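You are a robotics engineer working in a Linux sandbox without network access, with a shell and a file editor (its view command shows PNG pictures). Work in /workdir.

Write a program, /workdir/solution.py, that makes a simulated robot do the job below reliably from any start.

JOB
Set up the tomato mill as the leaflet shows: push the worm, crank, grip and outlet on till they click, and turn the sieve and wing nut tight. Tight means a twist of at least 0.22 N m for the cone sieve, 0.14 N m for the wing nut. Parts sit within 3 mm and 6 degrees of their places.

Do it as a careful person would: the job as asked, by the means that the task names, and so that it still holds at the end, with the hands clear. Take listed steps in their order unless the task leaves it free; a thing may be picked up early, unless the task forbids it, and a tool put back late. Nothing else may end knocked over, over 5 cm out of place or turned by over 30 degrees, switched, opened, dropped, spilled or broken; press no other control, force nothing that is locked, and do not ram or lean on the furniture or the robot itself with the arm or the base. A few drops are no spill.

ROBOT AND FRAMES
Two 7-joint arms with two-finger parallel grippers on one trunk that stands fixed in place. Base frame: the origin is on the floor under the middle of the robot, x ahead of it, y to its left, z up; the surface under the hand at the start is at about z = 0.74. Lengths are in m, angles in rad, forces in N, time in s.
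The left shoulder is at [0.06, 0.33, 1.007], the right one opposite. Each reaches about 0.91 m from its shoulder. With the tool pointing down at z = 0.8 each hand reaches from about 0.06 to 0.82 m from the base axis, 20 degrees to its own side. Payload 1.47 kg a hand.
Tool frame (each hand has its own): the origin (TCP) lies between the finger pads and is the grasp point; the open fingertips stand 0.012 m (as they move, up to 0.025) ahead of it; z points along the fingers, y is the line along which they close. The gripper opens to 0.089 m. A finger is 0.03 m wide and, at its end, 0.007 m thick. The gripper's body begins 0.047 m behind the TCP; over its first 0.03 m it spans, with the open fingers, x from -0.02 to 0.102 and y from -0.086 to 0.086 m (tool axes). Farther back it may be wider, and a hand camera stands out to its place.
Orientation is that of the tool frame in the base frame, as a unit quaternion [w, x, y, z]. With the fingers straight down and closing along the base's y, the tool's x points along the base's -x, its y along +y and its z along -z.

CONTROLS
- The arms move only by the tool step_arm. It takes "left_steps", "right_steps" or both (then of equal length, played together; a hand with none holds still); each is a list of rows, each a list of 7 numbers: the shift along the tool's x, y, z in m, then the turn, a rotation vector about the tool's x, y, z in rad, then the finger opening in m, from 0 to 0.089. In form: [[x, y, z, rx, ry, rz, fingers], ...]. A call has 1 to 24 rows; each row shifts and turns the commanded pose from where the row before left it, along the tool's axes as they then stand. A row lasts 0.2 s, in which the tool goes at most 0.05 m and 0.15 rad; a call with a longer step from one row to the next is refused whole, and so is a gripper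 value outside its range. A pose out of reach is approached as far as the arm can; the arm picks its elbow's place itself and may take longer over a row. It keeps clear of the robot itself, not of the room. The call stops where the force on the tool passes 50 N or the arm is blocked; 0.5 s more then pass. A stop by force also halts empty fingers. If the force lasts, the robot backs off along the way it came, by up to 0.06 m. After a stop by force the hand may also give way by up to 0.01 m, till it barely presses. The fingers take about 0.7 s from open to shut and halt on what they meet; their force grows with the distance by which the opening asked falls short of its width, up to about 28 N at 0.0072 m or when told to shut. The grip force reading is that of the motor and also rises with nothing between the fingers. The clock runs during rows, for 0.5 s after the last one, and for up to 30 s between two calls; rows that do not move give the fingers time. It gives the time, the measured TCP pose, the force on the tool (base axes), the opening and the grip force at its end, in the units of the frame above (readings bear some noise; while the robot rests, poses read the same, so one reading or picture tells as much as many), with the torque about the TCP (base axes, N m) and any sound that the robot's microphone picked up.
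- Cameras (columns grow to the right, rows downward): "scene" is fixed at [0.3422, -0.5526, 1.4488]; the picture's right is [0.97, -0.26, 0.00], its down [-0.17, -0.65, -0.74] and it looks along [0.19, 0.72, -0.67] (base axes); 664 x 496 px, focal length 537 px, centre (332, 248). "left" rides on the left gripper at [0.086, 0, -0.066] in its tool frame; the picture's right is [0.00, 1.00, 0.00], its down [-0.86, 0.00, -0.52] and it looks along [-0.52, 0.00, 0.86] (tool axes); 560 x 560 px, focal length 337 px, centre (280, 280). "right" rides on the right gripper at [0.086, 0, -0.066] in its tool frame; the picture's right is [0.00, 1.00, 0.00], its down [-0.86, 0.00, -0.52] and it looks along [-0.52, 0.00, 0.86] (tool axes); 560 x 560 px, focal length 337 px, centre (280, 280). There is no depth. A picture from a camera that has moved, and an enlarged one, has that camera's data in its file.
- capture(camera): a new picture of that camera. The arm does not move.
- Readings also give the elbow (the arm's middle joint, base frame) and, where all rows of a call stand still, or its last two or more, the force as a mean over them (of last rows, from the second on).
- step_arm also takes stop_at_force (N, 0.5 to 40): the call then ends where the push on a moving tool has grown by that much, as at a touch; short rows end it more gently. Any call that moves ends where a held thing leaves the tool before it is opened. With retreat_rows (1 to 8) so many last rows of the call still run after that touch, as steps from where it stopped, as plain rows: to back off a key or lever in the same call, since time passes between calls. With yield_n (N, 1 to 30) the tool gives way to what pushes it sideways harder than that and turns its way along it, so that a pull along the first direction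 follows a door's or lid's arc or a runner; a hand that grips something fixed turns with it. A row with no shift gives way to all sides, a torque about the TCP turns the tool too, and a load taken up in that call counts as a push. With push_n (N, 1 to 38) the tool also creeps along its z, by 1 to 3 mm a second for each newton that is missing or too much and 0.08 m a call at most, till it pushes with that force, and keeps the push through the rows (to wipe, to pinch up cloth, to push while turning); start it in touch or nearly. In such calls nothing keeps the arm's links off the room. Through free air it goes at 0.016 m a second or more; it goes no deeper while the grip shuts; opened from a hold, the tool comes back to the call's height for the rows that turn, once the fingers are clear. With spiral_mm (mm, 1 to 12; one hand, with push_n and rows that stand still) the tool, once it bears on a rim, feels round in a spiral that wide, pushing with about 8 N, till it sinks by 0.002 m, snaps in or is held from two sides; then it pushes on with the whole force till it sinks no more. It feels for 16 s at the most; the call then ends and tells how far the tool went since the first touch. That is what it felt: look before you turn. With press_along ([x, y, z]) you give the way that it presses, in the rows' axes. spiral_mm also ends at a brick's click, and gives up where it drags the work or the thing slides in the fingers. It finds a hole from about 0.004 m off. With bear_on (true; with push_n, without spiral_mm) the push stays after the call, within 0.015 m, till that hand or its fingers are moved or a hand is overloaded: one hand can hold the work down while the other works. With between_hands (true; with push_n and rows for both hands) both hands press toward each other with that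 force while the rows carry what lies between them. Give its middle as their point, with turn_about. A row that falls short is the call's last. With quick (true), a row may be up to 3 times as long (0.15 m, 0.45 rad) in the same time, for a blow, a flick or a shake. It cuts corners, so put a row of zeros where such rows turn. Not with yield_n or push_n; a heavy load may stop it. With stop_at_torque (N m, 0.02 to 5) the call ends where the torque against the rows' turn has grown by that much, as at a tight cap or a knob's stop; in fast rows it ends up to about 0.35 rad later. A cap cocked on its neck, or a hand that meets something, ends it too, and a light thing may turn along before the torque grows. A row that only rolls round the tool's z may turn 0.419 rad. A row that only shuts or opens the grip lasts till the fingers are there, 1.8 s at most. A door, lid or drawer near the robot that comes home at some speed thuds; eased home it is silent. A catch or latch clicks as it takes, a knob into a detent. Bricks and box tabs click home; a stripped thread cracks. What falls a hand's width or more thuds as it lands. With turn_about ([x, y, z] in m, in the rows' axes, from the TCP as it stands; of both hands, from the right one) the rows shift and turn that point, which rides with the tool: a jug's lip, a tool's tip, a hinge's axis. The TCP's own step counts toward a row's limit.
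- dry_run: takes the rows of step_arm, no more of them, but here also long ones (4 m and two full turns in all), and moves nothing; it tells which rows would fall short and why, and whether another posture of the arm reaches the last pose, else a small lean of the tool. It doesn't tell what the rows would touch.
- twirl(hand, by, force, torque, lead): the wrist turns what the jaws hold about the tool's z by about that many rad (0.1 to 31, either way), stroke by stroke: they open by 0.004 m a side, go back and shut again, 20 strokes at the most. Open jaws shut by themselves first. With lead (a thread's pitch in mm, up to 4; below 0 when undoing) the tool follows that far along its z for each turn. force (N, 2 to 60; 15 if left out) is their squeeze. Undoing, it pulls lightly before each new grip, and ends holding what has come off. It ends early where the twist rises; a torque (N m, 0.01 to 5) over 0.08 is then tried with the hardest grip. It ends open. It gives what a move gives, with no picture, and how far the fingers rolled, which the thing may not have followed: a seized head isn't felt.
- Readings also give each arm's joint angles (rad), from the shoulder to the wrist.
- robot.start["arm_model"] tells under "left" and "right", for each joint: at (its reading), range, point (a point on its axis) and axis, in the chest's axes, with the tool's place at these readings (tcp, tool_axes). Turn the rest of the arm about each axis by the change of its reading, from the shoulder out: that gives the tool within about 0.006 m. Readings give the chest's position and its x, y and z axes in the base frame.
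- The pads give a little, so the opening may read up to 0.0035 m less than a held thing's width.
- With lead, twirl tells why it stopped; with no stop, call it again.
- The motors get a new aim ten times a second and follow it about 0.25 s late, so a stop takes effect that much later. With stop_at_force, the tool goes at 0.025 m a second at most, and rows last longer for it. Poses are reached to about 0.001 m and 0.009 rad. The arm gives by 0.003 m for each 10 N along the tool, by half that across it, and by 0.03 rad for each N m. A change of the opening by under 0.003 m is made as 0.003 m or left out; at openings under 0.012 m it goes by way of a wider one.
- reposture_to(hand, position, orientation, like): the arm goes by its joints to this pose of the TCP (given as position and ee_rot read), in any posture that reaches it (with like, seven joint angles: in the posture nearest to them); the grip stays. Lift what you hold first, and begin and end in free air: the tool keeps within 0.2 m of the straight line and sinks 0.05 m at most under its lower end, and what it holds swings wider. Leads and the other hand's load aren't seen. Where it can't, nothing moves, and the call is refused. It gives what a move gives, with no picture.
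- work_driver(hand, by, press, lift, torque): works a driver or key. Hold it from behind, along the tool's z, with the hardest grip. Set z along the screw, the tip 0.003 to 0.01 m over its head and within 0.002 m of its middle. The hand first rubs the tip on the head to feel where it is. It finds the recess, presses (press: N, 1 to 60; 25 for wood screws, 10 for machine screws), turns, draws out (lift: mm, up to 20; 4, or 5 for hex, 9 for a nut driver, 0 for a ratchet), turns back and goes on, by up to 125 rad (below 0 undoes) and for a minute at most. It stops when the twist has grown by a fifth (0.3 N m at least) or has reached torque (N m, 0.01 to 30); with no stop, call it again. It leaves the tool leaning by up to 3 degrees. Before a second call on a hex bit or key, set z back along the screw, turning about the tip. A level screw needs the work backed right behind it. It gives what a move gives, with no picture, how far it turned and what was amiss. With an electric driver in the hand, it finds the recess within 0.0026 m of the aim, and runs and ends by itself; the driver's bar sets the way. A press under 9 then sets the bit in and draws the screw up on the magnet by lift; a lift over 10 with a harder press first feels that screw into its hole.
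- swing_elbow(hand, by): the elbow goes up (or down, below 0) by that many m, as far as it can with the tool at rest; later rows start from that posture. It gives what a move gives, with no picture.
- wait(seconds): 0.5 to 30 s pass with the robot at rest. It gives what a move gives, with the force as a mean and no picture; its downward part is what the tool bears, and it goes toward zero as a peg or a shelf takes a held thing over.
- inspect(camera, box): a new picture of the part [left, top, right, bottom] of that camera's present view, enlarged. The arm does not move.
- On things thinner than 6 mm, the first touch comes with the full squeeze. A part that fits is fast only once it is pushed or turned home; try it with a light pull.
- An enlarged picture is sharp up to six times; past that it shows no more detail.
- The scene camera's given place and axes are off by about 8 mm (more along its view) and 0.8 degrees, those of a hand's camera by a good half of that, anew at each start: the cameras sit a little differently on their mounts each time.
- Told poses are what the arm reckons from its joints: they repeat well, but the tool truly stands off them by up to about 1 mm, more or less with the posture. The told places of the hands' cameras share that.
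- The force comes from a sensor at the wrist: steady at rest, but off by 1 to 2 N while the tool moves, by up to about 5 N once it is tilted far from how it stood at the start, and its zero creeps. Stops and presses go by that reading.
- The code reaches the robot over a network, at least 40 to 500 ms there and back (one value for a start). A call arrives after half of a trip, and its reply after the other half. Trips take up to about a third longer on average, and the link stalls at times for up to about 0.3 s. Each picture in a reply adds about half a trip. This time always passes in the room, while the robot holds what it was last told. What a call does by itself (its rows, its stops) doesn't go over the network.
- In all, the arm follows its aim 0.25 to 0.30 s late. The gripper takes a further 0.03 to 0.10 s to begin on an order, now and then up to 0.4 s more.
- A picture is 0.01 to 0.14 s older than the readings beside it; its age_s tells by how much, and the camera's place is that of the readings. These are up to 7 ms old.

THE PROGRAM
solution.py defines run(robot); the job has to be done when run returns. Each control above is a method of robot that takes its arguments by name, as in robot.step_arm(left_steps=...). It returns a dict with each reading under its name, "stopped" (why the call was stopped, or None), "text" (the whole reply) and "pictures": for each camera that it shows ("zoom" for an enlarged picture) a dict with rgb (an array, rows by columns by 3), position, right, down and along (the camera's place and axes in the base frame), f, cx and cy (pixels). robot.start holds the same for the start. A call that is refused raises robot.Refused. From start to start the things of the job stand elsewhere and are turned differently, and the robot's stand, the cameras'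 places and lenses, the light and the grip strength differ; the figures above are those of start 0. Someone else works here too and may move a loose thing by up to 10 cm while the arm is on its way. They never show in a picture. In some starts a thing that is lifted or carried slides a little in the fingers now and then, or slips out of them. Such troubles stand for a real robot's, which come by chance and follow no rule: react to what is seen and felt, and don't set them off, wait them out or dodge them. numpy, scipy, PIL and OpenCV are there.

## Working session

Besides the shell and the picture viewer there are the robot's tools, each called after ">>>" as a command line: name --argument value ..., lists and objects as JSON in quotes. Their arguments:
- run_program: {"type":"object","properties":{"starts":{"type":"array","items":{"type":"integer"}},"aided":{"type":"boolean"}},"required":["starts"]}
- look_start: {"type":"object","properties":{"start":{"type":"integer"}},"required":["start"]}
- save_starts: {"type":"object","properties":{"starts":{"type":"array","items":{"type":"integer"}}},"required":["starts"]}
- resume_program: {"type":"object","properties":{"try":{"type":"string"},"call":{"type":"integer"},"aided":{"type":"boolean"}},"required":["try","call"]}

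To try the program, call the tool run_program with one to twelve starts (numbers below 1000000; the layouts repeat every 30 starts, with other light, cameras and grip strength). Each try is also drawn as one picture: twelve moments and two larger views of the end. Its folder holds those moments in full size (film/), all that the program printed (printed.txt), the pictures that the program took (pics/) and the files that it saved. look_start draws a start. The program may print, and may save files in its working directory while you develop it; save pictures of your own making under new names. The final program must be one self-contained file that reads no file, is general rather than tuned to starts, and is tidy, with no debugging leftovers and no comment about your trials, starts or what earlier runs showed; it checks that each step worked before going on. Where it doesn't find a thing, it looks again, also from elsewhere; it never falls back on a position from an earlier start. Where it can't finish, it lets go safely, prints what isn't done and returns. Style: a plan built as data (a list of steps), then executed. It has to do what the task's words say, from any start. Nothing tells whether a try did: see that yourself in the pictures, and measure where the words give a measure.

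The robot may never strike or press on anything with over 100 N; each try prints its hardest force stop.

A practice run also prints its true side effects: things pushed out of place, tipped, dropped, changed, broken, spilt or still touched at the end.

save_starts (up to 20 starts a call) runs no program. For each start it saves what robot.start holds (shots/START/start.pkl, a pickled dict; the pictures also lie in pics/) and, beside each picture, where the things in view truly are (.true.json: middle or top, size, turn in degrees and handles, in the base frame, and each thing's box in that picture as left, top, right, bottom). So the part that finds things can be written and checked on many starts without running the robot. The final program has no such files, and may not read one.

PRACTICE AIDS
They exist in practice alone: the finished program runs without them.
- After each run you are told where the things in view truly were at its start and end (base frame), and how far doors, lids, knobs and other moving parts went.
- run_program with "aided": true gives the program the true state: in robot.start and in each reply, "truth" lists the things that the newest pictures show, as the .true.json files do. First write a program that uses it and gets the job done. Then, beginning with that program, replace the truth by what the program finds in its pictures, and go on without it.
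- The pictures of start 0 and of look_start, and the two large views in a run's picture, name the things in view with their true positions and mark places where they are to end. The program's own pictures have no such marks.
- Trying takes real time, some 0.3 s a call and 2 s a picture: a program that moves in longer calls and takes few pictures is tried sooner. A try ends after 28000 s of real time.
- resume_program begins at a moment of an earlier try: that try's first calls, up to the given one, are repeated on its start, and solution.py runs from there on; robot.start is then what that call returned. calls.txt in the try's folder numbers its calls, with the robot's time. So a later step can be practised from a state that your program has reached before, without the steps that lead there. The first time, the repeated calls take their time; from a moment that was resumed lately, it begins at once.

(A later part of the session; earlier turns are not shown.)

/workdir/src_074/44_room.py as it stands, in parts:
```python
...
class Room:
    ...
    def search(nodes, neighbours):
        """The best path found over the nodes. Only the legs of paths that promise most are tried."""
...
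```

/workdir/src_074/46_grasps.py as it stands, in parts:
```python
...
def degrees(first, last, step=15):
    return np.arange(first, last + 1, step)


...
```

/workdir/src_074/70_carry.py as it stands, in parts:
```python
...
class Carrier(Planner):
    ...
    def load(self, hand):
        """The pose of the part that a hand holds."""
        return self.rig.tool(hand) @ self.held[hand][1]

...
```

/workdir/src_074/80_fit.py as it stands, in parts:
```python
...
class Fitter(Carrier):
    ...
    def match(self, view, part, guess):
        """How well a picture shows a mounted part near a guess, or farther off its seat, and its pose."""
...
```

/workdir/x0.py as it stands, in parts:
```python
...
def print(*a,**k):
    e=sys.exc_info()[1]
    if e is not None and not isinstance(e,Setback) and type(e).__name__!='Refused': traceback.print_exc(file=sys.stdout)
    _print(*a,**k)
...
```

```bash
cd /workdir && ./sh 074_start66 342 374 170; ls runs/074_start66/*load_sieve*; python mont.py /tmp/m.png 3 0.8 $(ls runs/074_start66/*load_sieve* | head -6); cat src/46_grasps.py | sed -n 1,129p
```

```text
[342] on mill grip 0.88 156 [-0.68 -0.23 0.39] tilt 0.4 roll 44.6 middle [ 0.67 -105.29 -89.37]
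[342] SNAPSHOT grip done real 963s cpu 152s rss 337
[342] ===== turn the sieve tight
[342] > put_on (sieve)
[342] < boxed_in (sieve) () cpu 3.7
[342] < handling (sieve . . ()) (Way(0.15 left w43 tilt50 at [ -77. 190. -130.] z [ 0.38 0.66 -0.64]) Way(0.18 left w43 tilt50 at [-0. 51. -0.] z [ 0.2 -0.64 -0.74])) cpu
[342] > pick (sieve Way(0.15 left w43 tilt50 at [ -77. 190. -130.] z [ 0.38 0.66 -0.64]))
 343 rp r p=[ -70.52 -102.22 60.19] F=[-0.1 -0.5 0.5] g=35.3/0.1 dq 0.00 
 344 rp r p=[-321.53 -332.42 278.72] F=[0.1 0.1 0.1] g=35.3/0.1 dq 0.00 
 345 wait r {'seconds': 0.5} p=[-321.13 -332.32 278.52] F=[0.1 0.2 0.1] g=35.3/0.1 
 346 rp l p=[-104.77 144.9 73.97] F=[ 1.1 1.5 -0.2] g=19.6/0.2 dq 0.10 
 347 rp l p=[-105.14 143.57 -36.12] F=[ 1.6 1.2 -0.4] g=19.6/0.0 dq 0.01 
 348 wait l {'seconds': 0.5} p=[-105.14 143.77 -36.03] F=[ 1.6 1.2 -0.5] g=19.6/0.0 
 349 s l p=[-105.14 143.77 -36.03] F=[ 1.2 1.3 -0.4] g=58.3/0.0 de 0 
[350] close_look left sieve 0.75 [622.33 360.9 794.34] moved [1.29 0. ]
[351] < glance (left) False cpu 0.1
[352] < glance (right) False cpu 0.1
 353 s l {'stop_at_force': 5} p=[-82.26 184.34 -74.13] F=[ 1.1 1. -0.5] g=58.3/0.0 de 39 
 354 s l p=[-82.46 184.04 -74.03] F=[ 1.4 1.1 -0.4] g=43.9/28.2 de 0 
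 355 s l {'stop_at_force': 8} p=[-83.06 184.87 -33.33] F=[0.9 1.9 1.1] g=32.0/27.8 de 30 STOP | stopped in row 8 (left hand): the held thing left the tool; the commanded 
[356] load sieve 0.30 change in tool [-14.27 0.53 1.2 0.47 -3.36 0.55] middle [-82.98 184.45 -46.53]
[356] > line_up (left .)
 357 rp l p=[-104.27 149.91 5.02] F=[ 0.9 1.2 -1.2] g=31.7/28.0 dq 0.01 
 358 rp l p=[-104.63 224.9 -15.84] F=[ 0.3 0.5 -1.4] g=31.1/28.2 dq 0.02 
 359 rp l p=[-67.12 232.79 4.34] F=[-0.3 -1. -1.2] g=31.1/28.3 dq 0.01 
 360 rp l p=[-37.01 242.39 29.03] F=[-0.8 -1.7 -1.4] g=31.1/27.3 dq 0.04 
 361 rp l p=[ -4.38 262.09 66.2 ] F=[-0.8 -2. -1.4] g=31.1/27.5 dq 0.01 
 362 rp l p=[ -1.03 221.84 1.73] F=[-1.1 -1.3 -1.1] g=31.1/27.7 dq 0.01 
 363 wait l {'seconds': 0.5} p=[ -1.53 220.34 0.83] F=[-0.6 -2.4 -1.5] g=31.1/28.1 
[364] load sieve 0.36 change in tool [-0.61 -0.19 -0.4 -0.03 -0.39 0.18] middle [ -1.13 206.42 0.96]
 365 s l {'stop_at_force': 20} p=[ -0.85 215.18 0.12] F=[-1.2 -2.1 -1. ] g=31.1/28.1 de 2 
[365] < line_up (left .) . cpu 2.5
[365] > slide (left . . . True True)
 366 s l {'stop_at_force': 4} p=[ 0.07 179.98 -0.92] F=[ 0. -1.6 -3. ] g=31.1/28.1 de 16 STOP | stopped in row 21 (left hand): the force on the tool changed by as much as
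 367 s l {'push_n': 2.60, 'yield_n': 2} p=[ 0.37 179.58 -0.82] F=[-0.5 3.1 -4. ] g=31.1/27.6 de 1 
 368 s l {'push_n': 3.60, 'spiral_mm': 3} p=[ 1.57 173.17 -4.71] F=[-0.6 -0.7 -1.1] g=31.1/28.1 de 2 STOP | the left tool went since the first touch: [0.00, -0.00, -0.00]
[368] < slide (left . . . True True) False cpu 0.0
 369 s l {'yield_n': 3} p=[ 1.74 227.27 -5. ] F=[-0.6 -2.2 -1.1] g=31.1/28.2 de 23 
[369] > line_up (left .)
[370] load sieve 0.37 change in tool [-6.28 -0.34 3.56 -0.9 -0.87 -1.01] middle [ 2.17 206.79 -2.82]
 371 rp l p=[ -6.46 261.58 41.96] F=[-0.9 -2.2 -0.8] g=31.1/28.2 dq 0.01 
 372 rp l p=[ -0.03 228.2 0.82] F=[-1.2 -2.6 -0.8] g=31.1/27.5 dq 0.01 
 373 wait l {'seconds': 0.5} p=[ 0.07 227.9 0.42] F=[-1.1 -2.2 -1. ] g=31.1/28.3 
[374] load sieve 0.36 change in tool [ 0.54 0.07 -0.37 0.1 -0.02 0.13] middle [ -0.6 207.27 0.42]
runs/074_start66/356_load_sieve.jpg
runs/074_start66/364_load_sieve.jpg
runs/074_start66/370_load_sieve.jpg
runs/074_start66/374_load_sieve.jpg
runs/074_start66/388_load_sieve.jpg
runs/074_start66/401_load_sieve.jpg
runs/074_start66/409_load_sieve.jpg
runs/074_start66/476_load_sieve.jpg
runs/074_start66/481_load_sieve.jpg
# ---------------------------------------------------------------- grasps

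@dataclass(eq=False)
class Grasp:
    tool: np.ndarray    # the tool's pose in the part's frame
    width: float        # what the fingers read when they hold it
    opening: float      # how wide they are when they come and go
    cost: float = 0.0
    doubt: float = 0.006    # by how much the fingers may read otherwise


def pinches(width, low, high, tilts, floor=-1000, past=None, frame=np.eye(4), spare=16, cost=0.0):
    """Grasps that close along a frame's y on its z axis between low and high (mm).

    The tool leans from that axis by each of the tilts (degrees), with its camera on either side. The
    fingers stay above floor, and reach no farther than past beyond the axis.
    """
    tip = fingertip(width * MM) / MM
    pad = np.array([(x, 0, tip - z) for x in np.linspace(-14, 14, 15) for z in np.linspace(1.5, 22.5, 15)])
    corners = np.array([(x, 0, tip - z) for x in (-12, 12) for z in (4, 36)])
    grasps = []
    for tilt in np.radians(tilts):
        T = turn(Y * (np.pi + tilt))
        spots = apply(T, pad)
        rise = max((low + high) / 2 - spots[:, 2].mean(), floor + 4 - apply(T, corners)[:, 2].min())
        touching = spots[(spots[:, 2] + rise > low) & (spots[:, 2] + rise < high)]
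        aside = -touching[:, 0].mean()
        if past is not None:
            aside = max(aside, 4 - past - apply(T, corners)[:, 0].min())
        T = frame @ shift(aside * MM, 0, rise * MM) @ T
        grasps += [Grasp(T @ turn(Z * roll), width * MM, (width + spare) * MM, cost) for roll in (0, np.pi)]
    return grasps


def presses(top, gap, tilts):
    """Poses in which the corners of the fingers, gap apart, touch a part's end at the height top (mm)."""
    grasps = []
    for tilt in np.radians(tilts):
        T = turn(Y * (np.pi + tilt))
        corner = apply(T, (-0.012, 0, fingertip(gap * MM) - 0.00455))
        T = pose(Z * (top + 4) * MM - corner) @ T
        grasps += [Grasp(T @ turn(Z * roll), gap * MM, gap * MM, 0.2 * tilt) for roll in (0, np.pi)]
    return grasps


def rim(x, y, outward):
    """The frame for pinching a wall that stands at (x, y) in mm."""
    return aimed((x * MM, y * MM, 0), Z, np.cross(outward, Z))


def upended(length):
    """The frame that stands on the far end of a part of that length (mm)."""
    return aimed(length * MM * Z, -Z, X)


def endwise(length, radius):
    """Grasps that close on the two ends of a lying part."""
    return pinches(length, -radius, radius, degrees(-50, 50, 25), floor=2 - radius,
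                   frame=aimed(length / 2 * MM * Z, X, Y))


def tugs(part, T):
    """Rough grasps from all sides on a part that rests at T; it turns as the fingers shut."""
    grasps = []
    for yaw, floor in itertools.product(np.radians(degrees(0, 345)), (2, 9)):
        level = turn(Z * (yaw + np.arctan2(T[1, 2], T[0, 2])))
        low, high = bounds(apply(inverse(level) @ T, part.shape.corners))
        _, width, height = (high - low) / MM
        frame = inverse(T) @ level @ shift(*(low + high)[:2] / 2, TABLE)
        for past, cost in ((None, 0.0), (9, 1.0)) if width < 78 and height > floor + 6 else ():
            grasps += pinches(round(width), floor, height, (0, 15, 30, 45, 60, 70, 78), floor, past, frame,
                              spare=10, cost=cost + (width + floor) / 30)
    return [replace(grasp, doubt=grasp.width) for grasp in grasps]


def degrees(first, last, step=15):
    return np.arange(first, last + 1, step)


GRASPS = {
    WORM: pinches(40, 97, 127, [90], past=12),
    BUSH: pinches(28, 0, 10, degrees(0, 50, 10), floor=1.8),
    CRANK: [grasp for side in (Y, -Y) for camera, cost in ((1, 0.0), (0, 1.5))     # the camera should see the hub
            for grasp in pinches(8, 35, 60, degrees(45, 135), past=10, frame=aimed(0.012 * Z, X, side),
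                                 cost=cost)[camera::2]] + pinches(25, 0, 20, degrees(-90, 30), floor=2),
    NUT: pinches(20, 0, 14, degrees(-50, 50, 10), floor=3),
    GRIP: pinches(25, 31, 51, (0, 15)) + pinches(25, 31, 51, (20, 30, 45, 60, 70, 75, 82, 90), past=10.3),
    SIEVE: pinches(43, 30, 55, (50, 60, 75, 90, 105), floor=30),
    OUTLET: pinches(42, 20, 38, degrees(0, 135)),
    HOPPER: pinches(6.5, 58, 76, degrees(-30, 30), floor=59, frame=rim(0, 59, Y)),
    PUSHER: pinches(28, 91, 107, degrees(0, 90)) + pinches(28, 91, 107, degrees(45, 90), past=11.5, cost=0.1),
    DISH: [grasp for frame in (rim(40, 19, X), rim(40, -19, X), rim(0, 55, Y))
           for grasp in pinches(4, 14, 36, degrees(-45, 45), floor=10, frame=frame)]
    + [grasp for side in (1, -1) for grasp in pinches(4, 14, 36, (37 * side, 60 * side), floor=15,
                                                      frame=rim(40, -17 * side, X), spare=12)],
    CUP: pinches(56, 30, 46, degrees(0, 75)) + pinches(10, 28, 46, (-20, 0, 20), frame=rim(0, 23, Y), cost=0.7),
}
# Further grasps with which to get a part out of a corner, or to set it up after a fall.
RIGHTING = {
    WORM: pinches(40, 97, 127, (70, 110, 130), past=12) + pinches(12, 25, 55, (90, 120), past=12),
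    BUSH: [grasp for frame in (np.eye(4), upended(10))
           for grasp in pinches(28, 0, 10, (40, 50), floor=1.8, past=12.3, frame=frame, spare=10)] + endwise(10, 14),
    CRANK: pinches(25, 4.5, 19.5, degrees(-45, 90, 45), floor=6, frame=shift(0.09)),
    NUT: pinches(42, 11, 23, (0, 25, 40, 50, 65, 90), floor=2, past=8.3, frame=turn(Z * np.pi / 2), spare=12)
    + pinches(42, 2, 14, (45, 65), past=8.3, frame=turn(Z * np.pi / 2) @ upended(25), spare=12),
    GRIP: pinches(25, 6, 26, degrees(30, 75), floor=2, past=10.3, frame=upended(57), spare=10) + endwise(57, 11),
    SIEVE: pinches(43, 30, 55, (30, 120)) + pinches(32, 80, 105, degrees(0, 120, 30), past=12),
    OUTLET: pinches(37, 18, 38, degrees(0, 60), floor=15, past=16, frame=upended(38)) + endwise(38, 19),
    HOPPER: pinches(34.4, 63, 76, (45, 60, 70, 80), floor=62, past=12, frame=upended(76)),
    PUSHER: pinches(28, 91, 107, (105, 120, 135), past=11.5) + pinches(38, 22, 40, degrees(30, 150, 30), past=15),
    DISH: [],
    CUP: pinches(53, 22, 46, degrees(0, 75), floor=20, frame=upended(46)) + endwise(46, 26),
}
SHIFTING = {part: GRASPS[part] + [replace(grasp, cost=1.0) for grasp in RIGHTING[part]] for part in PARTS}
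# For parts that are on the mill: grasps to lead them on, poses to press them home, grasps to turn them.
LEADING = {**GRASPS, WORM: pinches(38.5, 155, 185, [90], past=12),
           CRANK: pinches(25, 0, 20, (*degrees(-90, -30), 30), floor=2)}
PRESSING = {WORM: presses(233, 0, (35, 50, 65)), CRANK: presses(20, 11, (35, 45, 55, 70)),
            GRIP: presses(57, 0, (75, 85)), OUTLET: presses(38, 31, (50, 65, 80))}
TURNING = {NUT: pinches(20, 6, 24, degrees(45, 60, 5), floor=2, spare=36),
           SIEVE: pinches(59.4, 0, 12, (60, 75, 90), floor=0, past=14, spare=12)}


def spins(part, count=24):
    """The moves about its own axis that leave a part as it was."""
    count = part.sides or count
    return np.array([turn(Z * 2 * np.pi * k / count) for k in range(count)])
```

View /tmp/m.png

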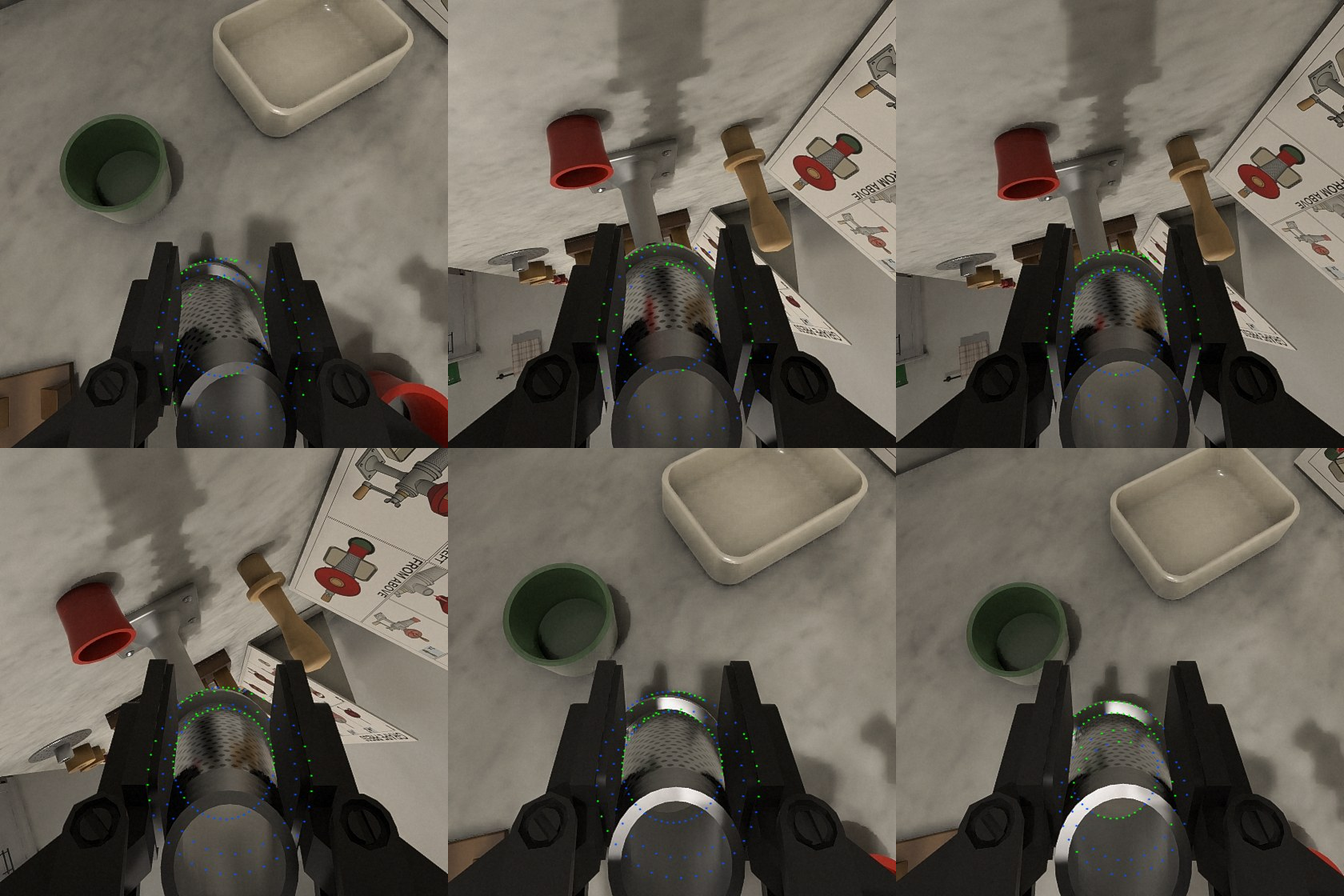

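```bash
cd /workdir && cat > t50.py <<'E'
import glob,re,numpy as np,collections
S=collections.defaultdict(list)
for f in sorted(glob.glob('runs/0[67]*/log.txt')):
    if int(f[5:8])<69: continue
    for l in open(f):
        m=re.match(r'\[ *(\d+)\] load (.*?) ([\d.]+) change in tool \[(.*?)\]',l)
        if m:
            c=np.array(m[4].split(),float); S[m[2]].append((float(m[3]),np.linalg.norm(c[:3]),np.linalg.norm(c[3:]),f[5:-8],int(m[1])))
for k,v in S.items():
    s=np.array([x[0] for x in v]); print(k,len(v),np.percentile(s,(0,2,10,50)).round(2))
    for x in v:
        if x[0]<0.45 or x[1]>6 or x[2]>8: print('    %.2f %.1f mm %.1f deg %s %d'%x)
E
python t50.py; grep -h "in row.*left the tool" runs/069*/log.txt runs/07*/log.txt | cut -c1-200
```

```text
sieve 111 [0.18 0.26 0.41 0.72]
    0.67 10.8 mm 0.2 deg 070_start44 385
    0.83 6.9 mm 0.4 deg 070_start54 64
    0.26 9.2 mm 5.1 deg 071_start57 373
    0.38 6.0 mm 1.5 deg 071_start57 378
    0.32 0.5 mm 0.3 deg 071_start57 383
    0.32 8.5 mm 3.9 deg 071_start57 397
    0.22 0.5 mm 1.2 deg 071_start57 400
    0.18 0.6 mm 0.6 deg 071_start57 415
    0.30 14.3 mm 3.4 deg 074_start66 356
    0.37 0.8 mm 0.4 deg 074_start66 364
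    0.38 7.2 mm 1.6 deg 074_start66 370
    0.36 0.7 mm 0.2 deg 074_start66 374
    0.33 1.0 mm 0.4 deg 074_start66 388
    0.41 22.2 mm 2.5 deg 074_start66 401
    0.49 8.4 mm 11.9 deg 074_start66 409
worm 150 [0.4  0.42 0.48 0.63]
    0.44 0.3 mm 0.9 deg 069_start39 88
    0.52 4.2 mm 15.9 deg 069_start39 107
    0.40 0.9 mm 5.3 deg 069_start39 138
    0.44 0.7 mm 0.4 deg 069_start39 144
    0.41 0.4 mm 0.7 deg 069_start39 164
    0.44 0.5 mm 0.5 deg 069_start39 169
    0.42 0.7 mm 0.4 deg 069_start39 178
    0.43 0.3 mm 1.0 deg 069_start39 194
    0.44 1.1 mm 4.4 deg 069_start39 199
    0.42 1.0 mm 2.1 deg 069_start39 229
    0.43 0.1 mm 1.4 deg 069_start39 233
    0.42 0.3 mm 1.7 deg 069_start39 247
    0.45 0.3 mm 0.3 deg 069_start39 250
    0.45 4.8 mm 20.1 deg 069_start39 269
pusher 132 [0.7  0.74 0.75 0.8 ]
bush 87 [0.84 0.85 0.87 0.9 ]
crank 86 [0.61 0.61 0.64 0.7 ]
wing nut 135 [0.6  0.72 0.76 0.8 ]
grip 188 [0.77 0.8  0.81 0.85]
    0.83 8.2 mm 5.0 deg 071_start64 320
    0.81 19.0 mm 2.1 deg 074_start66 327
outlet 113 [0.6  0.63 0.65 0.71]
hopper 86 [0.66 0.68 0.72 0.8 ]
cup 165 [0.35 0.65 0.72 0.81]
    0.78 10.3 mm 2.6 deg 070_start44 579
    0.35 9.9 mm 2.6 deg 074_start66 634
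    0.74 12.3 mm 2.0 deg 074_start87 409
dish 137 [0.59 0.64 0.71 0.79]
    0.59 7.9 mm 0.6 deg 070_start47 607
    0.75 12.8 mm 1.0 deg 071_start48 588
    280 t=616.6 step_arm r  p=[  -7.63 -106.53    5.48] F=[-1.3 -0.3  0.7] M=[ 0.02 -0.04  0.04] g=19.6/27.8  STOP right joints allow a turn about the tool's z of: [3.491, -6.283] | stopped in row 1 (
    355 t=775.8 step_arm l {'stop_at_force': 8} p=[-83.06 184.87 -33.33] F=[0.9 1.9 1.1] M=[-0.07  0.19  0.07] g=32.0/27.8 de 30 STOP left joints allow a turn about the tool's z of: [5.236, -0.873] | 
```

```bash
cd /workdir && ./sh 071_start57 360 425 150 | grep -v " wait "; python mont.py /tmp/m.png 3 0.7 $(ls runs/071_start57/*load_sieve* | head -6); sed -n 1,152p src/30_fit.py
```

```text
 360 rp r p=[-278.09 -329.04 275.64] F=[0.3 0.2 0.1] g=52.8/0.0 dq 0.01 
 362 rp l p=[-145.75 246.87 -34.43] F=[-0.9 0.9 0.9] g=50.2/0.0 dq 0.02 
 364 s l p=[-145.75 246.97 -34.33] F=[-0.9 1.1 0.5] g=59.1/0.0 de 1 
[365] close_look left sieve 0.76 [476.01 313.4 794.44] moved [0.35 0. ]
[366] < glance (left) False cpu 0.1
[367] < glance (right) False cpu 0.1
 368 s l {'stop_at_force': 5} p=[-169.26 287.74 -73.96] F=[-0.9 0.9 0.8] g=59.1/0.0 de 12 
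 369 s l p=[-169.36 287.74 -73.96] F=[-0.6 1.1 0.8] g=44.6/27.6 de 1 
 370 s l {'stop_at_force': 8} p=[-169.81 288.02 -34.46] F=[-0.8 1.1 -0.3] g=44.6/28.3 de 23 
[371] load sieve 0.67 change in tool [-0.01 0.01 -0.28 -0.08 -0.01 -0.06] middle [-173.74 295.06 -35.43]
[371] > line_up (left .)
 372 rp l p=[-142.44 243.27 -11.87] F=[0.2 1.9 2. ] g=29.7/27.9 dq 0.16 STOP stopped (left hand): the held thing left the tool; the commanded pose is 
turn the sieve tight: the left arm stopped on its way: stopped (left hand): the held thing left the tool; the commanded pose is now the measured one
[372] SNAPSHOT setback real 1170s cpu 167s rss 336
[373] load sieve 0.25 change in tool [8.94 0.36 2.05 0.13 5.08 0.11] middle [-149.28 255.64 -16.29]
[373] > put_on (sieve)
[373] > line_up (left .)
 374 rp l p=[-15.8 254.74 43.75] F=[-0.3 0.7 -1.3] g=28.4/28.3 dq 0.02 
 375 rp l p=[ -7.65 222.34 28.72] F=[ 0.2 1.2 -1.7] g=28.4/27.9 dq 0.05 
 376 rp l p=[ -0.58 201.94 16.7 ] F=[ 0.2 0.8 -1.8] g=28.4/27.7 dq 0.03 
[378] load sieve 0.37 change in tool [ 3.95 1.03 4.33 -0.92 1.19 0.12] middle [ 0.97 206.76 -4.76]
 379 rp l p=[ -5.6 211.12 8.68] F=[ 0.3 0.7 -1.8] g=28.4/27.7 dq 0.04 
 380 rp l p=[ -5.9 206.24 26.89] F=[ 0.2 0.7 -1.8] g=28.4/27.8 dq 0.05 
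 381 rp l p=[ -1.4 203.23 22.89] F=[ 0.2 0.8 -1.8] g=28.4/28.0 dq 0.04 
[383] load sieve 0.32 change in tool [-0.35 0.14 -0.37 0.01 0.04 0.32] middle [ 0.36 206.54 1.51]
 384 s l {'stop_at_force': 20} p=[ -1.69 197.66 21.36] F=[ 0.4 0.7 -1.8] g=28.4/27.8 de 5 
[384] < line_up (left .) . cpu 3.5
[384] > slide (left . . . True True)
 385 s l {'stop_at_force': 4} p=[ -1.85 166.76 21.5 ] F=[ 0.4 0.9 -1.7] g=28.1/27.5 de 13 STOP | stopped in row 18 (left hand): the force on the tool 
 386 s l {'push_n': 5.69, 'yield_n': 2} p=[ -1.65 165.26 21.51] F=[-0.2 5.2 -2.8] g=28.1/28.4 de 3 
 387 s l {'push_n': 6.69, 'spiral_mm': 3} p=[ -2.04 157.76 22.42] F=[ 2.1 6.8 -2.6] g=28.1/27.8 de 9 | the left tool went since the first touch: [-0.0
 388 s l {'stop_at_force': 4} p=[ -1.94 157.86 22.42] F=[ 1.1 1.7 -1.6] g=28.1/28.0 de 2 STOP | stopped in row 3 (left hand): the force on the tool ch
 389 s l {'push_n': 5.69, 'yield_n': 2} p=[ -2.34 157.76 22.42] F=[ 1.6 5.7 -1.8] g=28.1/27.6 de 1 
 390 s l {'push_n': 6.69, 'spiral_mm': 3} p=[ -2.44 157.66 18.42] F=[-1.3 8. 0.2] g=28.1/28.6 de 8 | the left tool went since the first touch: [-0.00,
 391 s l {'stop_at_force': 4} p=[ -2.24 157.76 18.32] F=[ 1.6 2.5 -1.6] g=28.1/27.3 de 4 STOP | stopped in row 4 (left hand): the force on the tool ch
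 392 s l {'push_n': 5.69, 'yield_n': 2} p=[ -2.74 157.66 18.02] F=[ 1.4 5.3 -1.4] g=28.1/27.8 de 1 
 393 s l {'push_n': 6.69, 'spiral_mm': 3} p=[ -2.84 157.55 15.82] F=[-1.6 7.6 1.2] g=28.1/28.6 de 10 | the left tool went since the first touch: [0.0,
[393] < slide (left . . . True True) False cpu 0.1
 394 s l {'yield_n': 3} p=[ -1.7 203.65 12.56] F=[ 0.7 0.8 -1.7] g=28.1/27.9 de 20 
[394] > line_up (left .)
 395 rp l p=[ -1. 203.36 21.66] F=[ 0.6 1. -1.6] g=28.1/28.7 dq 0.06 
[397] load sieve 0.31 change in tool [ 8.53 0.46 0.02 -0.44 3.89 0.32] middle [ 0.59 214.01 -5.65]
 398 rp l p=[ -2.01 197.51 27.82] F=[ 0.7 0.8 -1.9] g=28.1/27.7 dq 0.06 
[400] load sieve 0.21 change in tool [ 0.13 0.23 -0.38 -1.08 -0.49 0.15] middle [ 0.55 206.72 0.59]
 401 s l {'stop_at_force': 20} p=[ -2.13 192.35 28.04] F=[ 0.7 1. -1.8] g=28.1/27.9 de 2 
[401] < line_up (left .) . cpu 3.1
[401] > slide (left . . . True True)
 402 s l {'stop_at_force': 4} p=[ -2.88 161.56 27.69] F=[ 0.2 2.1 -1.8] g=28.1/28.0 de 11 STOP | stopped in row 19 (left hand): the force on the tool 
 403 s l {'push_n': 5.79, 'yield_n': 2} p=[ -2.68 160.76 27.89] F=[-0.2 5.7 -2.4] g=28.1/27.8 de 3 
 404 s l {'push_n': 6.79, 'spiral_mm': 3} p=[ -3.69 159.15 25.29] F=[-3. 8.9 0.6] g=28.1/28.1 de 6 | the left tool went since the first touch: [-0.00,
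 405 s l {'stop_at_force': 4} p=[ -3.49 159.35 24.79] F=[-0.3 2.9 -1.2] g=28.1/26.9 de 1 STOP | stopped in row 4 (left hand): the force on the tool ch
 406 s l {'push_n': 5.79, 'yield_n': 2} p=[ -3.29 159.15 23.89] F=[-1.4 6.2 -0.7] g=28.1/27.7 de 1 
 407 s l {'push_n': 6.79, 'spiral_mm': 3} p=[ -0.39 158.94 23.09] F=[-1.4 7.7 -3.4] g=28.1/28.1 de 6 | the left tool went since the first touch: [0.00
[407] < slide (left . . . True True) False cpu 0.0
 408 s l {'yield_n': 3} p=[ -0.02 199.35 24.72] F=[ 0.7 1.1 -1.7] g=28.1/27.8 de 18 
[408] > put_down (left)
[408] > line_up (left .)
 409 rp l p=[-53.3 210.43 18.73] F=[ 0.5 1.2 -1.4] g=28.1/27.7 dq 0.02 
 410 rp l p=[-103.76 232.91 16.72] F=[ 0.1 1.2 -1.1] g=28.1/28.0 dq 0.03 
 411 rp l p=[-155.15 252.42 -31.09] F=[-0.2 1.1 -0.2] g=28.1/27.0 dq 0.01 
 412 rp l p=[-163.24 263.12 -40. ] F=[-0.3 1. 0.3] g=28.1/27.9 dq 0.01 
 413 rp l p=[-160.53 269.91 -43.12] F=[-0.3 1.2 0. ] g=28.1/28.4 dq 0.01 
[415] load sieve 0.18 change in tool [-0.53 -0.1 0.35 0.58 -0.03 -0.15] middle [-173. 294.23 -35.26]
 416 s l {'stop_at_force': 20} p=[-161.99 270.7 -50.05] F=[-0.6 1.1 0.2] g=28.1/28.4 de 2 
[416] < line_up (left .) . cpu 1.6
[416] > slide (left . . .)
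 417 s l {'stop_at_force': 4} p=[-162.1 269.75 -85.65] F=[-0.3 1.1 0.1] g=28.1/28.2 de 22 
 418 s l {'push_n': 2.4, 'yield_n': 6} p=[-162.31 269.95 -87.25] F=[-0.4 1.1 0.1] g=28.1/27.5 de 1 
[418] < slide (left . . .) True cpu 0.0
 419 s l p=[-162.31 269.95 -87.25] F=[-0.3 1.1 1. ] g=40.3/0.1 de 0 
 420 s l {'stop_at_force': 15} p=[-141.93 236.35 -41.81] F=[-0.5 1. 1. ] g=40.3/0.1 de 5 
[421] close_look left sieve 0.2 [475.85 315.34 794.37] moved [1.81 0. ]
[421] > search (sieve .)
 422 rp l p=[-143.6 287.18 185.36] F=[-0.2 0.8 0.9] g=40.3/0.0 dq 0.01 
[425] close_look left sieve 0.8 [461.25 340.1 763. ] moved [0.56 1.67]
turn the sieve tight: the sieve would not go on as it sat in the fingers
[425] SNAPSHOT setback real 1396s cpu 180s rss 336
[425] > put_on (sieve)
[425] < boxed_in (sieve) () cpu 9.9
[425] < handling (sieve . . ()) (Way(inf) Way(inf)) cpu 0.8
[425] < handling (sieve . . (hopper cup pusher dish outlet)) (Way(0.23 left w43 tilt75 at [-215. 368. -98.] z [-0.23 0.34 -0.91]) Way(0.08 left w43 ti
[425] > set_aside (hopper (.))
[425] < handling (hopper . . () (. . . . . . . . . . . . . . . . . .)) (Way(0.09 left w7 tilt30 at [-213. 393. -130.] z [-0.13 0.48 -0.87]) Way(2.23 l
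[425] > pick (hopper Way(0.09 left w7 tilt30 at [-213. 393. -130.] z [-0.13 0.48 -0.87]))
# ---------------------------------------------------------------- fitting shapes to pictures

def tones(rgb, blur):
    """Brightness, red against green and green against blue, as logarithms."""
    light = np.log(cv2.GaussianBlur(np.float32(rgb[..., :3]), (0, 0), blur) + 25)
    return light @ np.float32([[0.3, 1, 0], [0.5, -1, 1], [0.2, 0, -1]])


def told_camera(picture):
    return aimed(picture["position"], picture["along"], picture["right"])


class Eye:
    """A hand's camera: its told and its true seat on the hand, its arm's standing error, and its colour cast."""

    def __init__(self, picture, tool):
        off = (inverse(tool @ CAMERA) @ told_camera(picture))[:3, 3]
        self.told_mount = CAMERA @ pose(off * (np.abs(off) > 1.6 * MM))     # less is the error of the tool's reading
        self.mount, self.offset = CAMERA, np.zeros(3)
        self.grey = np.median(tones(picture["rgb"], 2)[::8, ::8, 1:], (0, 1))
        self.f, self.centre, self.size = picture["f"], (picture["cx"], picture["cy"]), min(picture["rgb"].shape[:2])


class View:
    """A hand camera's picture, with the opening that its hand had."""

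    def __init__(self, picture, eye, gap):
        self.rgb, self.eye, self.gap = picture["rgb"], eye, gap
        self.told = told_camera(picture) @ inverse(eye.told_mount)
        self.f, self.centre = picture["f"], np.array([picture["cx"], picture["cy"]]) - 0.5
        self.size = np.array(self.rgb.shape[1::-1])
        self.slopes = {}

    @property
    def tool(self):
        return pose(self.eye.offset) @ self.told

    @property
    def camera(self):
        return self.tool @ self.eye.mount

    def cover(self, things=()):
        """The triangles, in the camera's frame, of the gripper and of things given as (shape, pose)."""
        gripper = [(fingers(self.gap), self.tool), (knuckles(self.gap), self.tool)]
        return np.concatenate([shape.front(inverse(self.camera) @ T) for shape, T in gripper + list(things)])

    def project(self, points):
        return points[..., :2] / np.maximum(points[..., 2:], 0.005) * self.f + self.centre

    def shows(self, pixels, border=4):
        return ((pixels > border) & (pixels < self.size - 1 - border)).all(-1)

    def slope(self, blur):
        """Each pixel's edge as a vector across it, in units of a just noticeable edge."""
        if blur not in self.slopes:
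            soft = tones(self.rgb, blur)
            across, down = (cv2.Scharr(soft, -1, *order, scale=blur / 32) for order in ((1, 0), (0, 1)))
            lead = np.argmax(across ** 2 + down ** 2, -1)[..., None]
            slope = np.concatenate([np.take_along_axis(part, lead, -1) for part in (across, down)], -1)
            level = np.exp(soft[..., :1])
            slope *= level / cv2.GaussianBlur(level, (0, 0), 4 * blur)[..., None]
            self.slopes[blur] = slope / max(0.009, 2.5 * np.percentile(np.hypot(*slope[::4, ::4].T), 35))
        return self.slopes[blur]

    def edges_across(self, pixels, normals, reach):
        """Edges on the lines through the pixels along their normals: offsets and how clear each is."""
        step = max(0.7, reach / 14)
        offsets = np.arange(-int(reach / step) - 2, int(reach / step) + 3) * step
        slope, sideways = self.slope(2 ** int(np.clip(np.log2(step) + 0.5, 0, 3))), normals[:, ::-1] * [-1, 1]
        mean = 0
        for aside in (-2, 0, 2):
            spots = (pixels + aside * max(step, 1) * sideways)[:, None] + offsets[:, None] * normals[:, None]
            mean = mean + cv2.remap(slope, spots.astype(np.float32), None, cv2.INTER_CUBIC) / 3
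        strength = np.abs((mean * normals[:, None]).sum(-1))
        square_on = (strength ** 2 / ((mean ** 2).sum(-1) + 1e-9))[:, 1:-1]
        before, here, after = strength[:, :-2], strength[:, 1:-1], strength[:, 2:]
        peak = (here > before) & (here >= after)
        found = offsets[1:-1] + peak * 0.5 * step * (after - before) / np.maximum(2 * here - before - after, 1e-9)
        clear = peak * square_on ** 4 * here ** 2 / (here ** 2 + 1)
        return found, clear, np.sqrt(here / (here.max(1, keepdims=True) + 1e-9))


@dataclass
class Sight:
    """One shape in one picture. place gives its pose in the camera's frame for the numbers being fitted."""
    view: View
    shape: Shape
    place: object
    cover: np.ndarray
    count: int = 500

    def trace(self, x):
        """The edge points that the picture shows: points on the shape, pixels, normals, contour flags."""
        T = self.place(x)
        edge, part, normals, contour = self.shape.outline(inverse(T)[:3, 3], self.count)
        points = self.shape.on_edges(edge, part)
        seen = apply(T, points)
        pixels = self.view.project(seen)
        keep = np.flatnonzero(self.view.shows(pixels) & (seen[:, 2] > 0.02))
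        keep = keep[~hidden(seen[keep], np.concatenate([self.shape.front(T), self.cover]))]
        self.marks = edge[keep], part[keep]
        return points[keep], pixels[keep], unit((normals[keep] @ T[:3, :3].T)[:, :2]), contour[keep]

    def scale(self, x):
        """Pixels to the metre at the shape."""
        return self.view.f / max(apply(self.place(x), self.shape.middle)[2], 0.05)

    def support(self, x, tolerance=0.5 * MM):
        """For each edge point that should show, how well the picture bears it out (0 to 1)."""
        _, pixels, normals, _ = self.trace(x)
        if not len(pixels):
            return np.zeros(0)
        width = max(1.0, tolerance * self.scale(x))
        found, clear, _ = self.view.edges_across(pixels, normals, 2 * width)
        return (clear * np.exp(-0.5 * (found / width) ** 2)).max(1)


def fit(sights, spread, reaches, x=None):
    """Moves the numbers x, each expected within its spread, till the shapes' edges lie on those pictured.

    Gives the numbers and the share of the edges that the pictures bear out.
    """
    spread = np.asarray(spread, float)
    x = np.zeros(len(spread)) if x is None else np.array(x, float)
    for reach in reaches:
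        terms = []
        for sight in sights:
            points, pixels, normals, contour = sight.trace(x)
            if len(points) < 5:
                continue
            scale = sight.scale(x)
            moved = [sight.view.project(apply(sight.place(x + nudge), points)) for nudge in np.eye(len(x)) * 1e-6]
            J = ((np.array(moved) - pixels) * normals).sum(-1).T / 1e-6 * spread
            width = max(reach * MM * scale, 2.0)
            found, clear, rank = sight.view.edges_across(pixels, normals, width)
            trust = np.where(contour, 1.0, 0.5) / (1 + (0.4 * MM * scale) ** 2)
            terms.append((J, found, clear * rank, width, trust))
        step = np.zeros(len(x))
        for narrowing in np.geomspace(0.7, 0.25, 10):
            matrix, pull = np.eye(len(x)), -x / spread
            for J, found, clear, width, trust in terms:
                near = clear * np.exp(-0.5 * ((found - (J @ step)[:, None]) / (narrowing * width)) ** 2)
                total = near.sum(1)
                weight = trust / (total + 0.3)
                matrix += J.T @ (J * (weight * total)[:, None])
                pull += J.T @ (weight * (near * found).sum(1))
            step = np.linalg.solve(matrix, pull)
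        x += step * spread
    support = np.concatenate([sight.support(x) for sight in sights])
    return x, support.sum() / (len(support) + 10)
```

View /tmp/m.png

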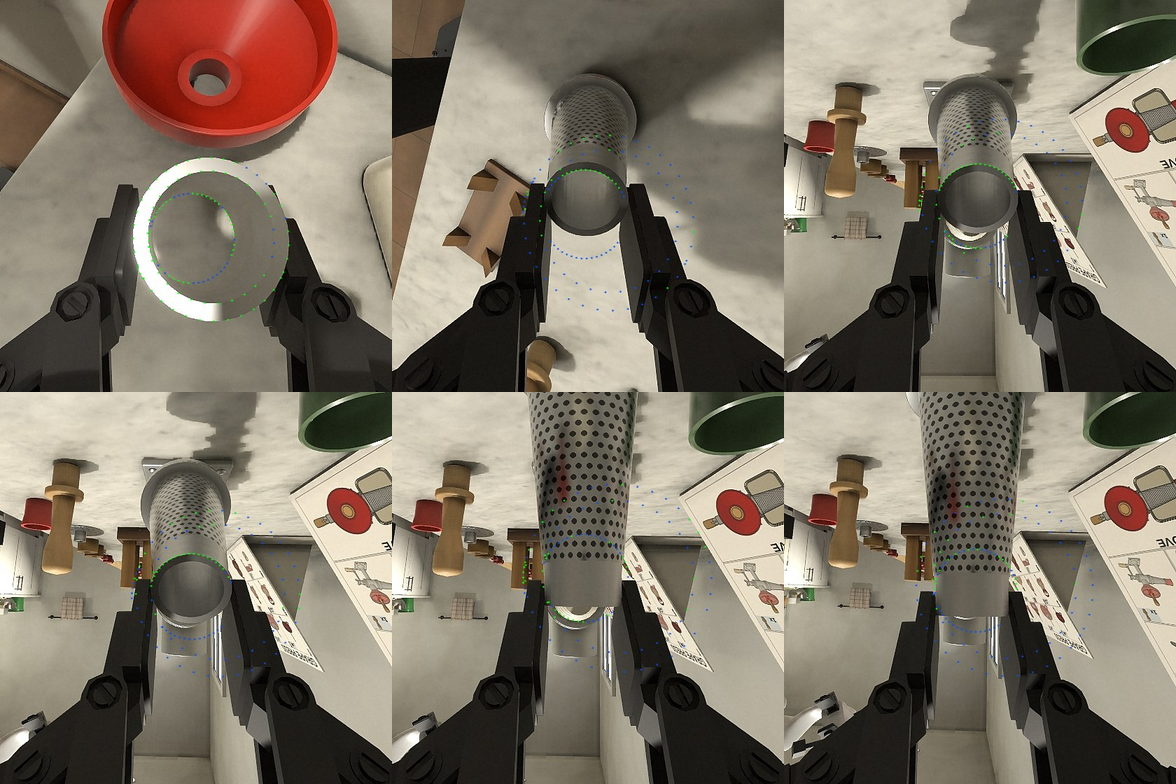

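```bash
cd /workdir && cat > t51.py <<'E'
import glob,re,numpy as np,collections,pickle
S=collections.defaultdict(list)
for f in sorted(glob.glob('runs/0[67]*/log.txt')):
    if int(f[5:8])<69: continue
    g0=None; g=None
    for l in open(f):
        m=re.search(r' g=([\d.]+)/([\d.]+)',l)
        if m:
            g=float(m[1]); 
            if float(m[2])<5: g0=None
            elif g0 is None: g0=g
        m=re.match(r'\[ *(\d+)\] load (.*?) ([\d.]+) change',l)
        if m and g0: S[m[2]].append((g0-g,float(m[3]),f[5:-8],int(m[1])))
for k,v in S.items():
    print(k,len(v),[('%.1f'%x[0],)+x[1:] for x in v if abs(x[0])>1.5][:8])
for d in sorted(glob.glob('runs/074*')):
    s=pickle.load(open(sorted(glob.glob(d+'/state*'),key=lambda f:int(f.split('_')[-1][:-4]))[-1],'rb'))
    L=[l for l in open(d+'/log.txt') if 'on mill cup' in l][-1]; D=[l for l in open(d+'/log.txt') if 'on mill dish' in l][-1]
    f=lambda L:(np.array(L.split('middle [')[1].split(']')[0].split(),float)+s['mill'][:3,3]*1000).round(1)
    print(d[5:],(s['mill'][:3,3]*1000).round(1),'yaw %.2f'%np.degrees(np.arctan2(s['mill'][1,0],s['mill'][0,0])),'cup',f(L),'dish',f(D),[(e['offset']*1000).round(1) for e in s['eyes'].values()])
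E
python t51.py; sed -n 1,75p src/32_find.py; grep -n "CUP\|DISH" src/25_parts.py
```

```text
sieve 111 [('2.4', 0.6730410135579054, '070_start44', 385), ('2.4', 0.7114287252895923, '070_start44', 388), ('1.6', 0.8320280295583725, '070_start54', 64), ('1.6', 0.8340473877429992, '070_start54', 65), ('14.9', 0.2556263511510753, '071_start57', 373), ('16.2', 0.3769413631952874, '071_start57', 378), ('16.2', 0.3235991031325187, '071_start57', 383), ('16.5', 0.3187719988679654, '071_start57', 397)]
worm 150 []
pusher 132 []
bush 87 []
crank 86 []
wing nut 135 []
grip 188 []
outlet 113 []
hopper 86 []
cup 165 []
dish 137 []
074_start65 [499.6  19.9 870. ] yaw 0.11 cup [499.4 208.  763.3] dish [500.2 123.1 758. ] [array([-0.4,  0.5, -0.5]), array([ 0.4, -0.5,  0.5])]
074_start66 [700.9 170.  870.3] yaw 0.14 cup [699.8 359.1 763.4] dish [701.3 273.2 758.5] [array([-0.6, -0.4, -2.2]), array([0.6, 0.4, 1.1])]
074_start67 [650.6  18.6 869.5] yaw 0.02 cup [650.3 205.4 762.7] dish [650.9 120.8 757.4] [array([ 0.5,  0.1, -0.6]), array([-0.4, -0.1, -0.3])]
074_start68 [699.7 169.2 869.7] yaw 0.05 cup [699.4 357.4 762.8] dish [700.7 271.8 757.6] [array([-0.6,  0.1, -0.7]), array([ 0.6, -0.1,  0.3])]
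074_start69 [550.6  18.9 869.9] yaw 0.02 cup [550.9 206.2 763.1] dish [551.1 121.2 757.7] [array([ 0.3,  0.1, -0.8]), array([-0.3, -0.1,  0.1])]
074_start70 [600.9  69.1 869.7] yaw 0.04 cup [601.4 256.9 762.9] dish [601.5 171.1 757.5] [array([ 0.5, -0.5, -1. ]), array([-0.5,  0.5, -0.1])]
074_start71 [600.  169.4 869.9] yaw -0.02 cup [600.1 358.1 762.8] dish [600.4 271.6 757.7] [array([-0.3,  0.5, -0.5]), array([ 0.3, -0.5,  0.3])]
074_start86 [499.9  18.6 869.8] yaw -0.09 cup [500.5 206.1 763. ] dish [500.  120.8 757.7] [array([-0.5,  0.1, -0.9]), array([ 0.5, -0.1,  0.8])]
074_start87 [650.4  18.3 870.2] yaw -0.18 cup [651.  205.5 763.4] dish [650.9 121.2 758. ] [array([1.2, 0.2, 0.4]), array([-1.2, -0.1,  0.4])]
074_start88 [599.5 269.1 870. ] yaw 0.04 cup [599.2 457.9 763.4] dish [599.9 371.4 758.1] [array([-0.4,  1.2, -0.4]), array([ 0.4, -1.2,  0.4])]
# ---------------------------------------------------------------- finding shapes

def nudged(T, x, about=(0, 0, 0)):
    """T shifted and turned along the base's axes by six numbers, about a point of its own."""
    pivot = apply(T, about)
    return pose(pivot + x[:3]) @ turn(x[3:6]) @ pose(-pivot) @ T


def likeness(view, colour):
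    """How near each pixel's hue is to a colour (0 to 1); a paler or deeper shade counts for less."""
    colour = np.float32(colour)
    off = tones(view.rgb, 1.2)[..., 1:] - view.eye.grey - colour
    shade = (off @ colour / (colour @ colour + 0.001))[..., None] * colour
    return np.exp(-0.5 * ((off - 0.4 * shade) ** 2).sum(-1) / (0.035 + 0.12 * np.linalg.norm(colour)) ** 2)


WAYS = 12   # edges are told apart by so many directions


@functools.lru_cache(maxsize=4)
def edge_maps(view):
    """How well each pixel suits an edge of each direction, beyond the clutter round it."""
    slope, maps = view.slope(1), []
    size = (slope ** 2).sum(-1)
    for angle in np.arange(WAYS) * np.pi / WAYS:
        square_on = (slope @ np.float32([np.cos(angle), np.sin(angle)])) ** 2 / (size + 1e-9)
        near = cv2.GaussianBlur(cv2.dilate(square_on ** 6 * size / (size + 3), np.ones((3, 3))), (0, 0), 0.8)
        maps.append(near - 0.6 * cv2.GaussianBlur(near, (0, 0), 7))
    return np.array(maps)


class Chart:
    """A picture made ready for a search: its edges, without those of the things that are known."""

    def __init__(self, view, things):
        self.view = view
        free = np.ones(view.rgb.shape[:2], np.uint8)
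        cover = view.cover(things)
        for triangle in np.round(view.project(cover[cover[:, :, 2].min(1) > 0.006])).astype(np.int32):
            cv2.fillConvexPoly(free, triangle, 0)
        self.free = cv2.erode(free, np.ones((7, 7)), borderValue=0).astype(np.float32)
        self.edges = edge_maps(view) * self.free

    def pixels(self, points, shifts):
        """Flat pixel numbers of base-frame points for each shift over the counter: shifts by points."""
        to_camera = inverse(self.view.camera)
        seen, moved = apply(to_camera, points).astype(np.float32), (shifts @ to_camera[:3, :2].T).astype(np.float32)
        scale = self.view.f / np.maximum(seen[:, 2] + moved[:, 2:], 0.01)
        column, row = (np.clip((seen[:, k] + moved[:, k:k + 1]) * scale + float(self.view.centre[k] + 0.5),
                               0, int(self.view.size[k]) - 1).astype(np.int32) for k in (0, 1))
        return row * int(self.view.size[0]) + column

    def votes(self, shape, T, shifts, hues):
        """For the shape at T, moved by each shift: how well the picture shows it, and how much could show."""
        local = inverse(self.view.camera) @ T
        edge, part, normals, _ = shape.outline(inverse(local)[:3, 3], 70)
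        points, front = shape.on_edges(edge, part), shape.front(local)
        keep = ~hidden(apply(local, points), front)
        points, normals = points[keep], normals[keep] @ local[:3, :3].T
        way = np.round(np.arctan2(normals[:, 1], normals[:, 0]) * WAYS / np.pi).astype(np.int32) % WAYS
        pixels = self.pixels(apply(T, points), shifts)
        votes = self.edges.take(pixels + way * self.free.size).mean(1)
        if hues is not None:
            votes *= 0.15 + hues.take(self.pixels(apply(T, shape.dots), shifts)).mean(1)
        return votes, self.free.take(pixels[:, ::2]).mean(1)


def sweep(charts, shape, rests, area, colour=None, count=4, step=0.003):
    """Tries the shape in each of its rests all over an area of the counter; gives the likeliest poses."""
    grid = np.stack(np.meshgrid(*[np.arange(low, high, step) for low, high in zip(*area)], indexing="ij"), -1)
    spots = grid.reshape(-1, 2)
    hues = [None if colour is None else likeness(chart.view, colour) for chart in charts]
    middle, busy = apply(rests[0], shape.middle)[None], []
    for chart, hue in zip(charts, hues):
        marks = chart.edges.max(0) * (1 if hue is None else cv2.dilate(hue, np.ones((5, 5))))
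103:DISH = Part("dish", dish_shape(), WHITE, seat(102.7, -130, Z, Y), 0.0, 2, (Z,))
104:CUP = Part("cup", turned_shape((0, 0), (25, 0), (28.1, 45.2), (27, 46), (25.1, 46), (22.5, 4), (0, 4)),
106:PARTS = (HOPPER, OUTLET, CUP, PUSHER, GRIP, BUSH, SIEVE, DISH, WORM, CRANK, NUT)
```

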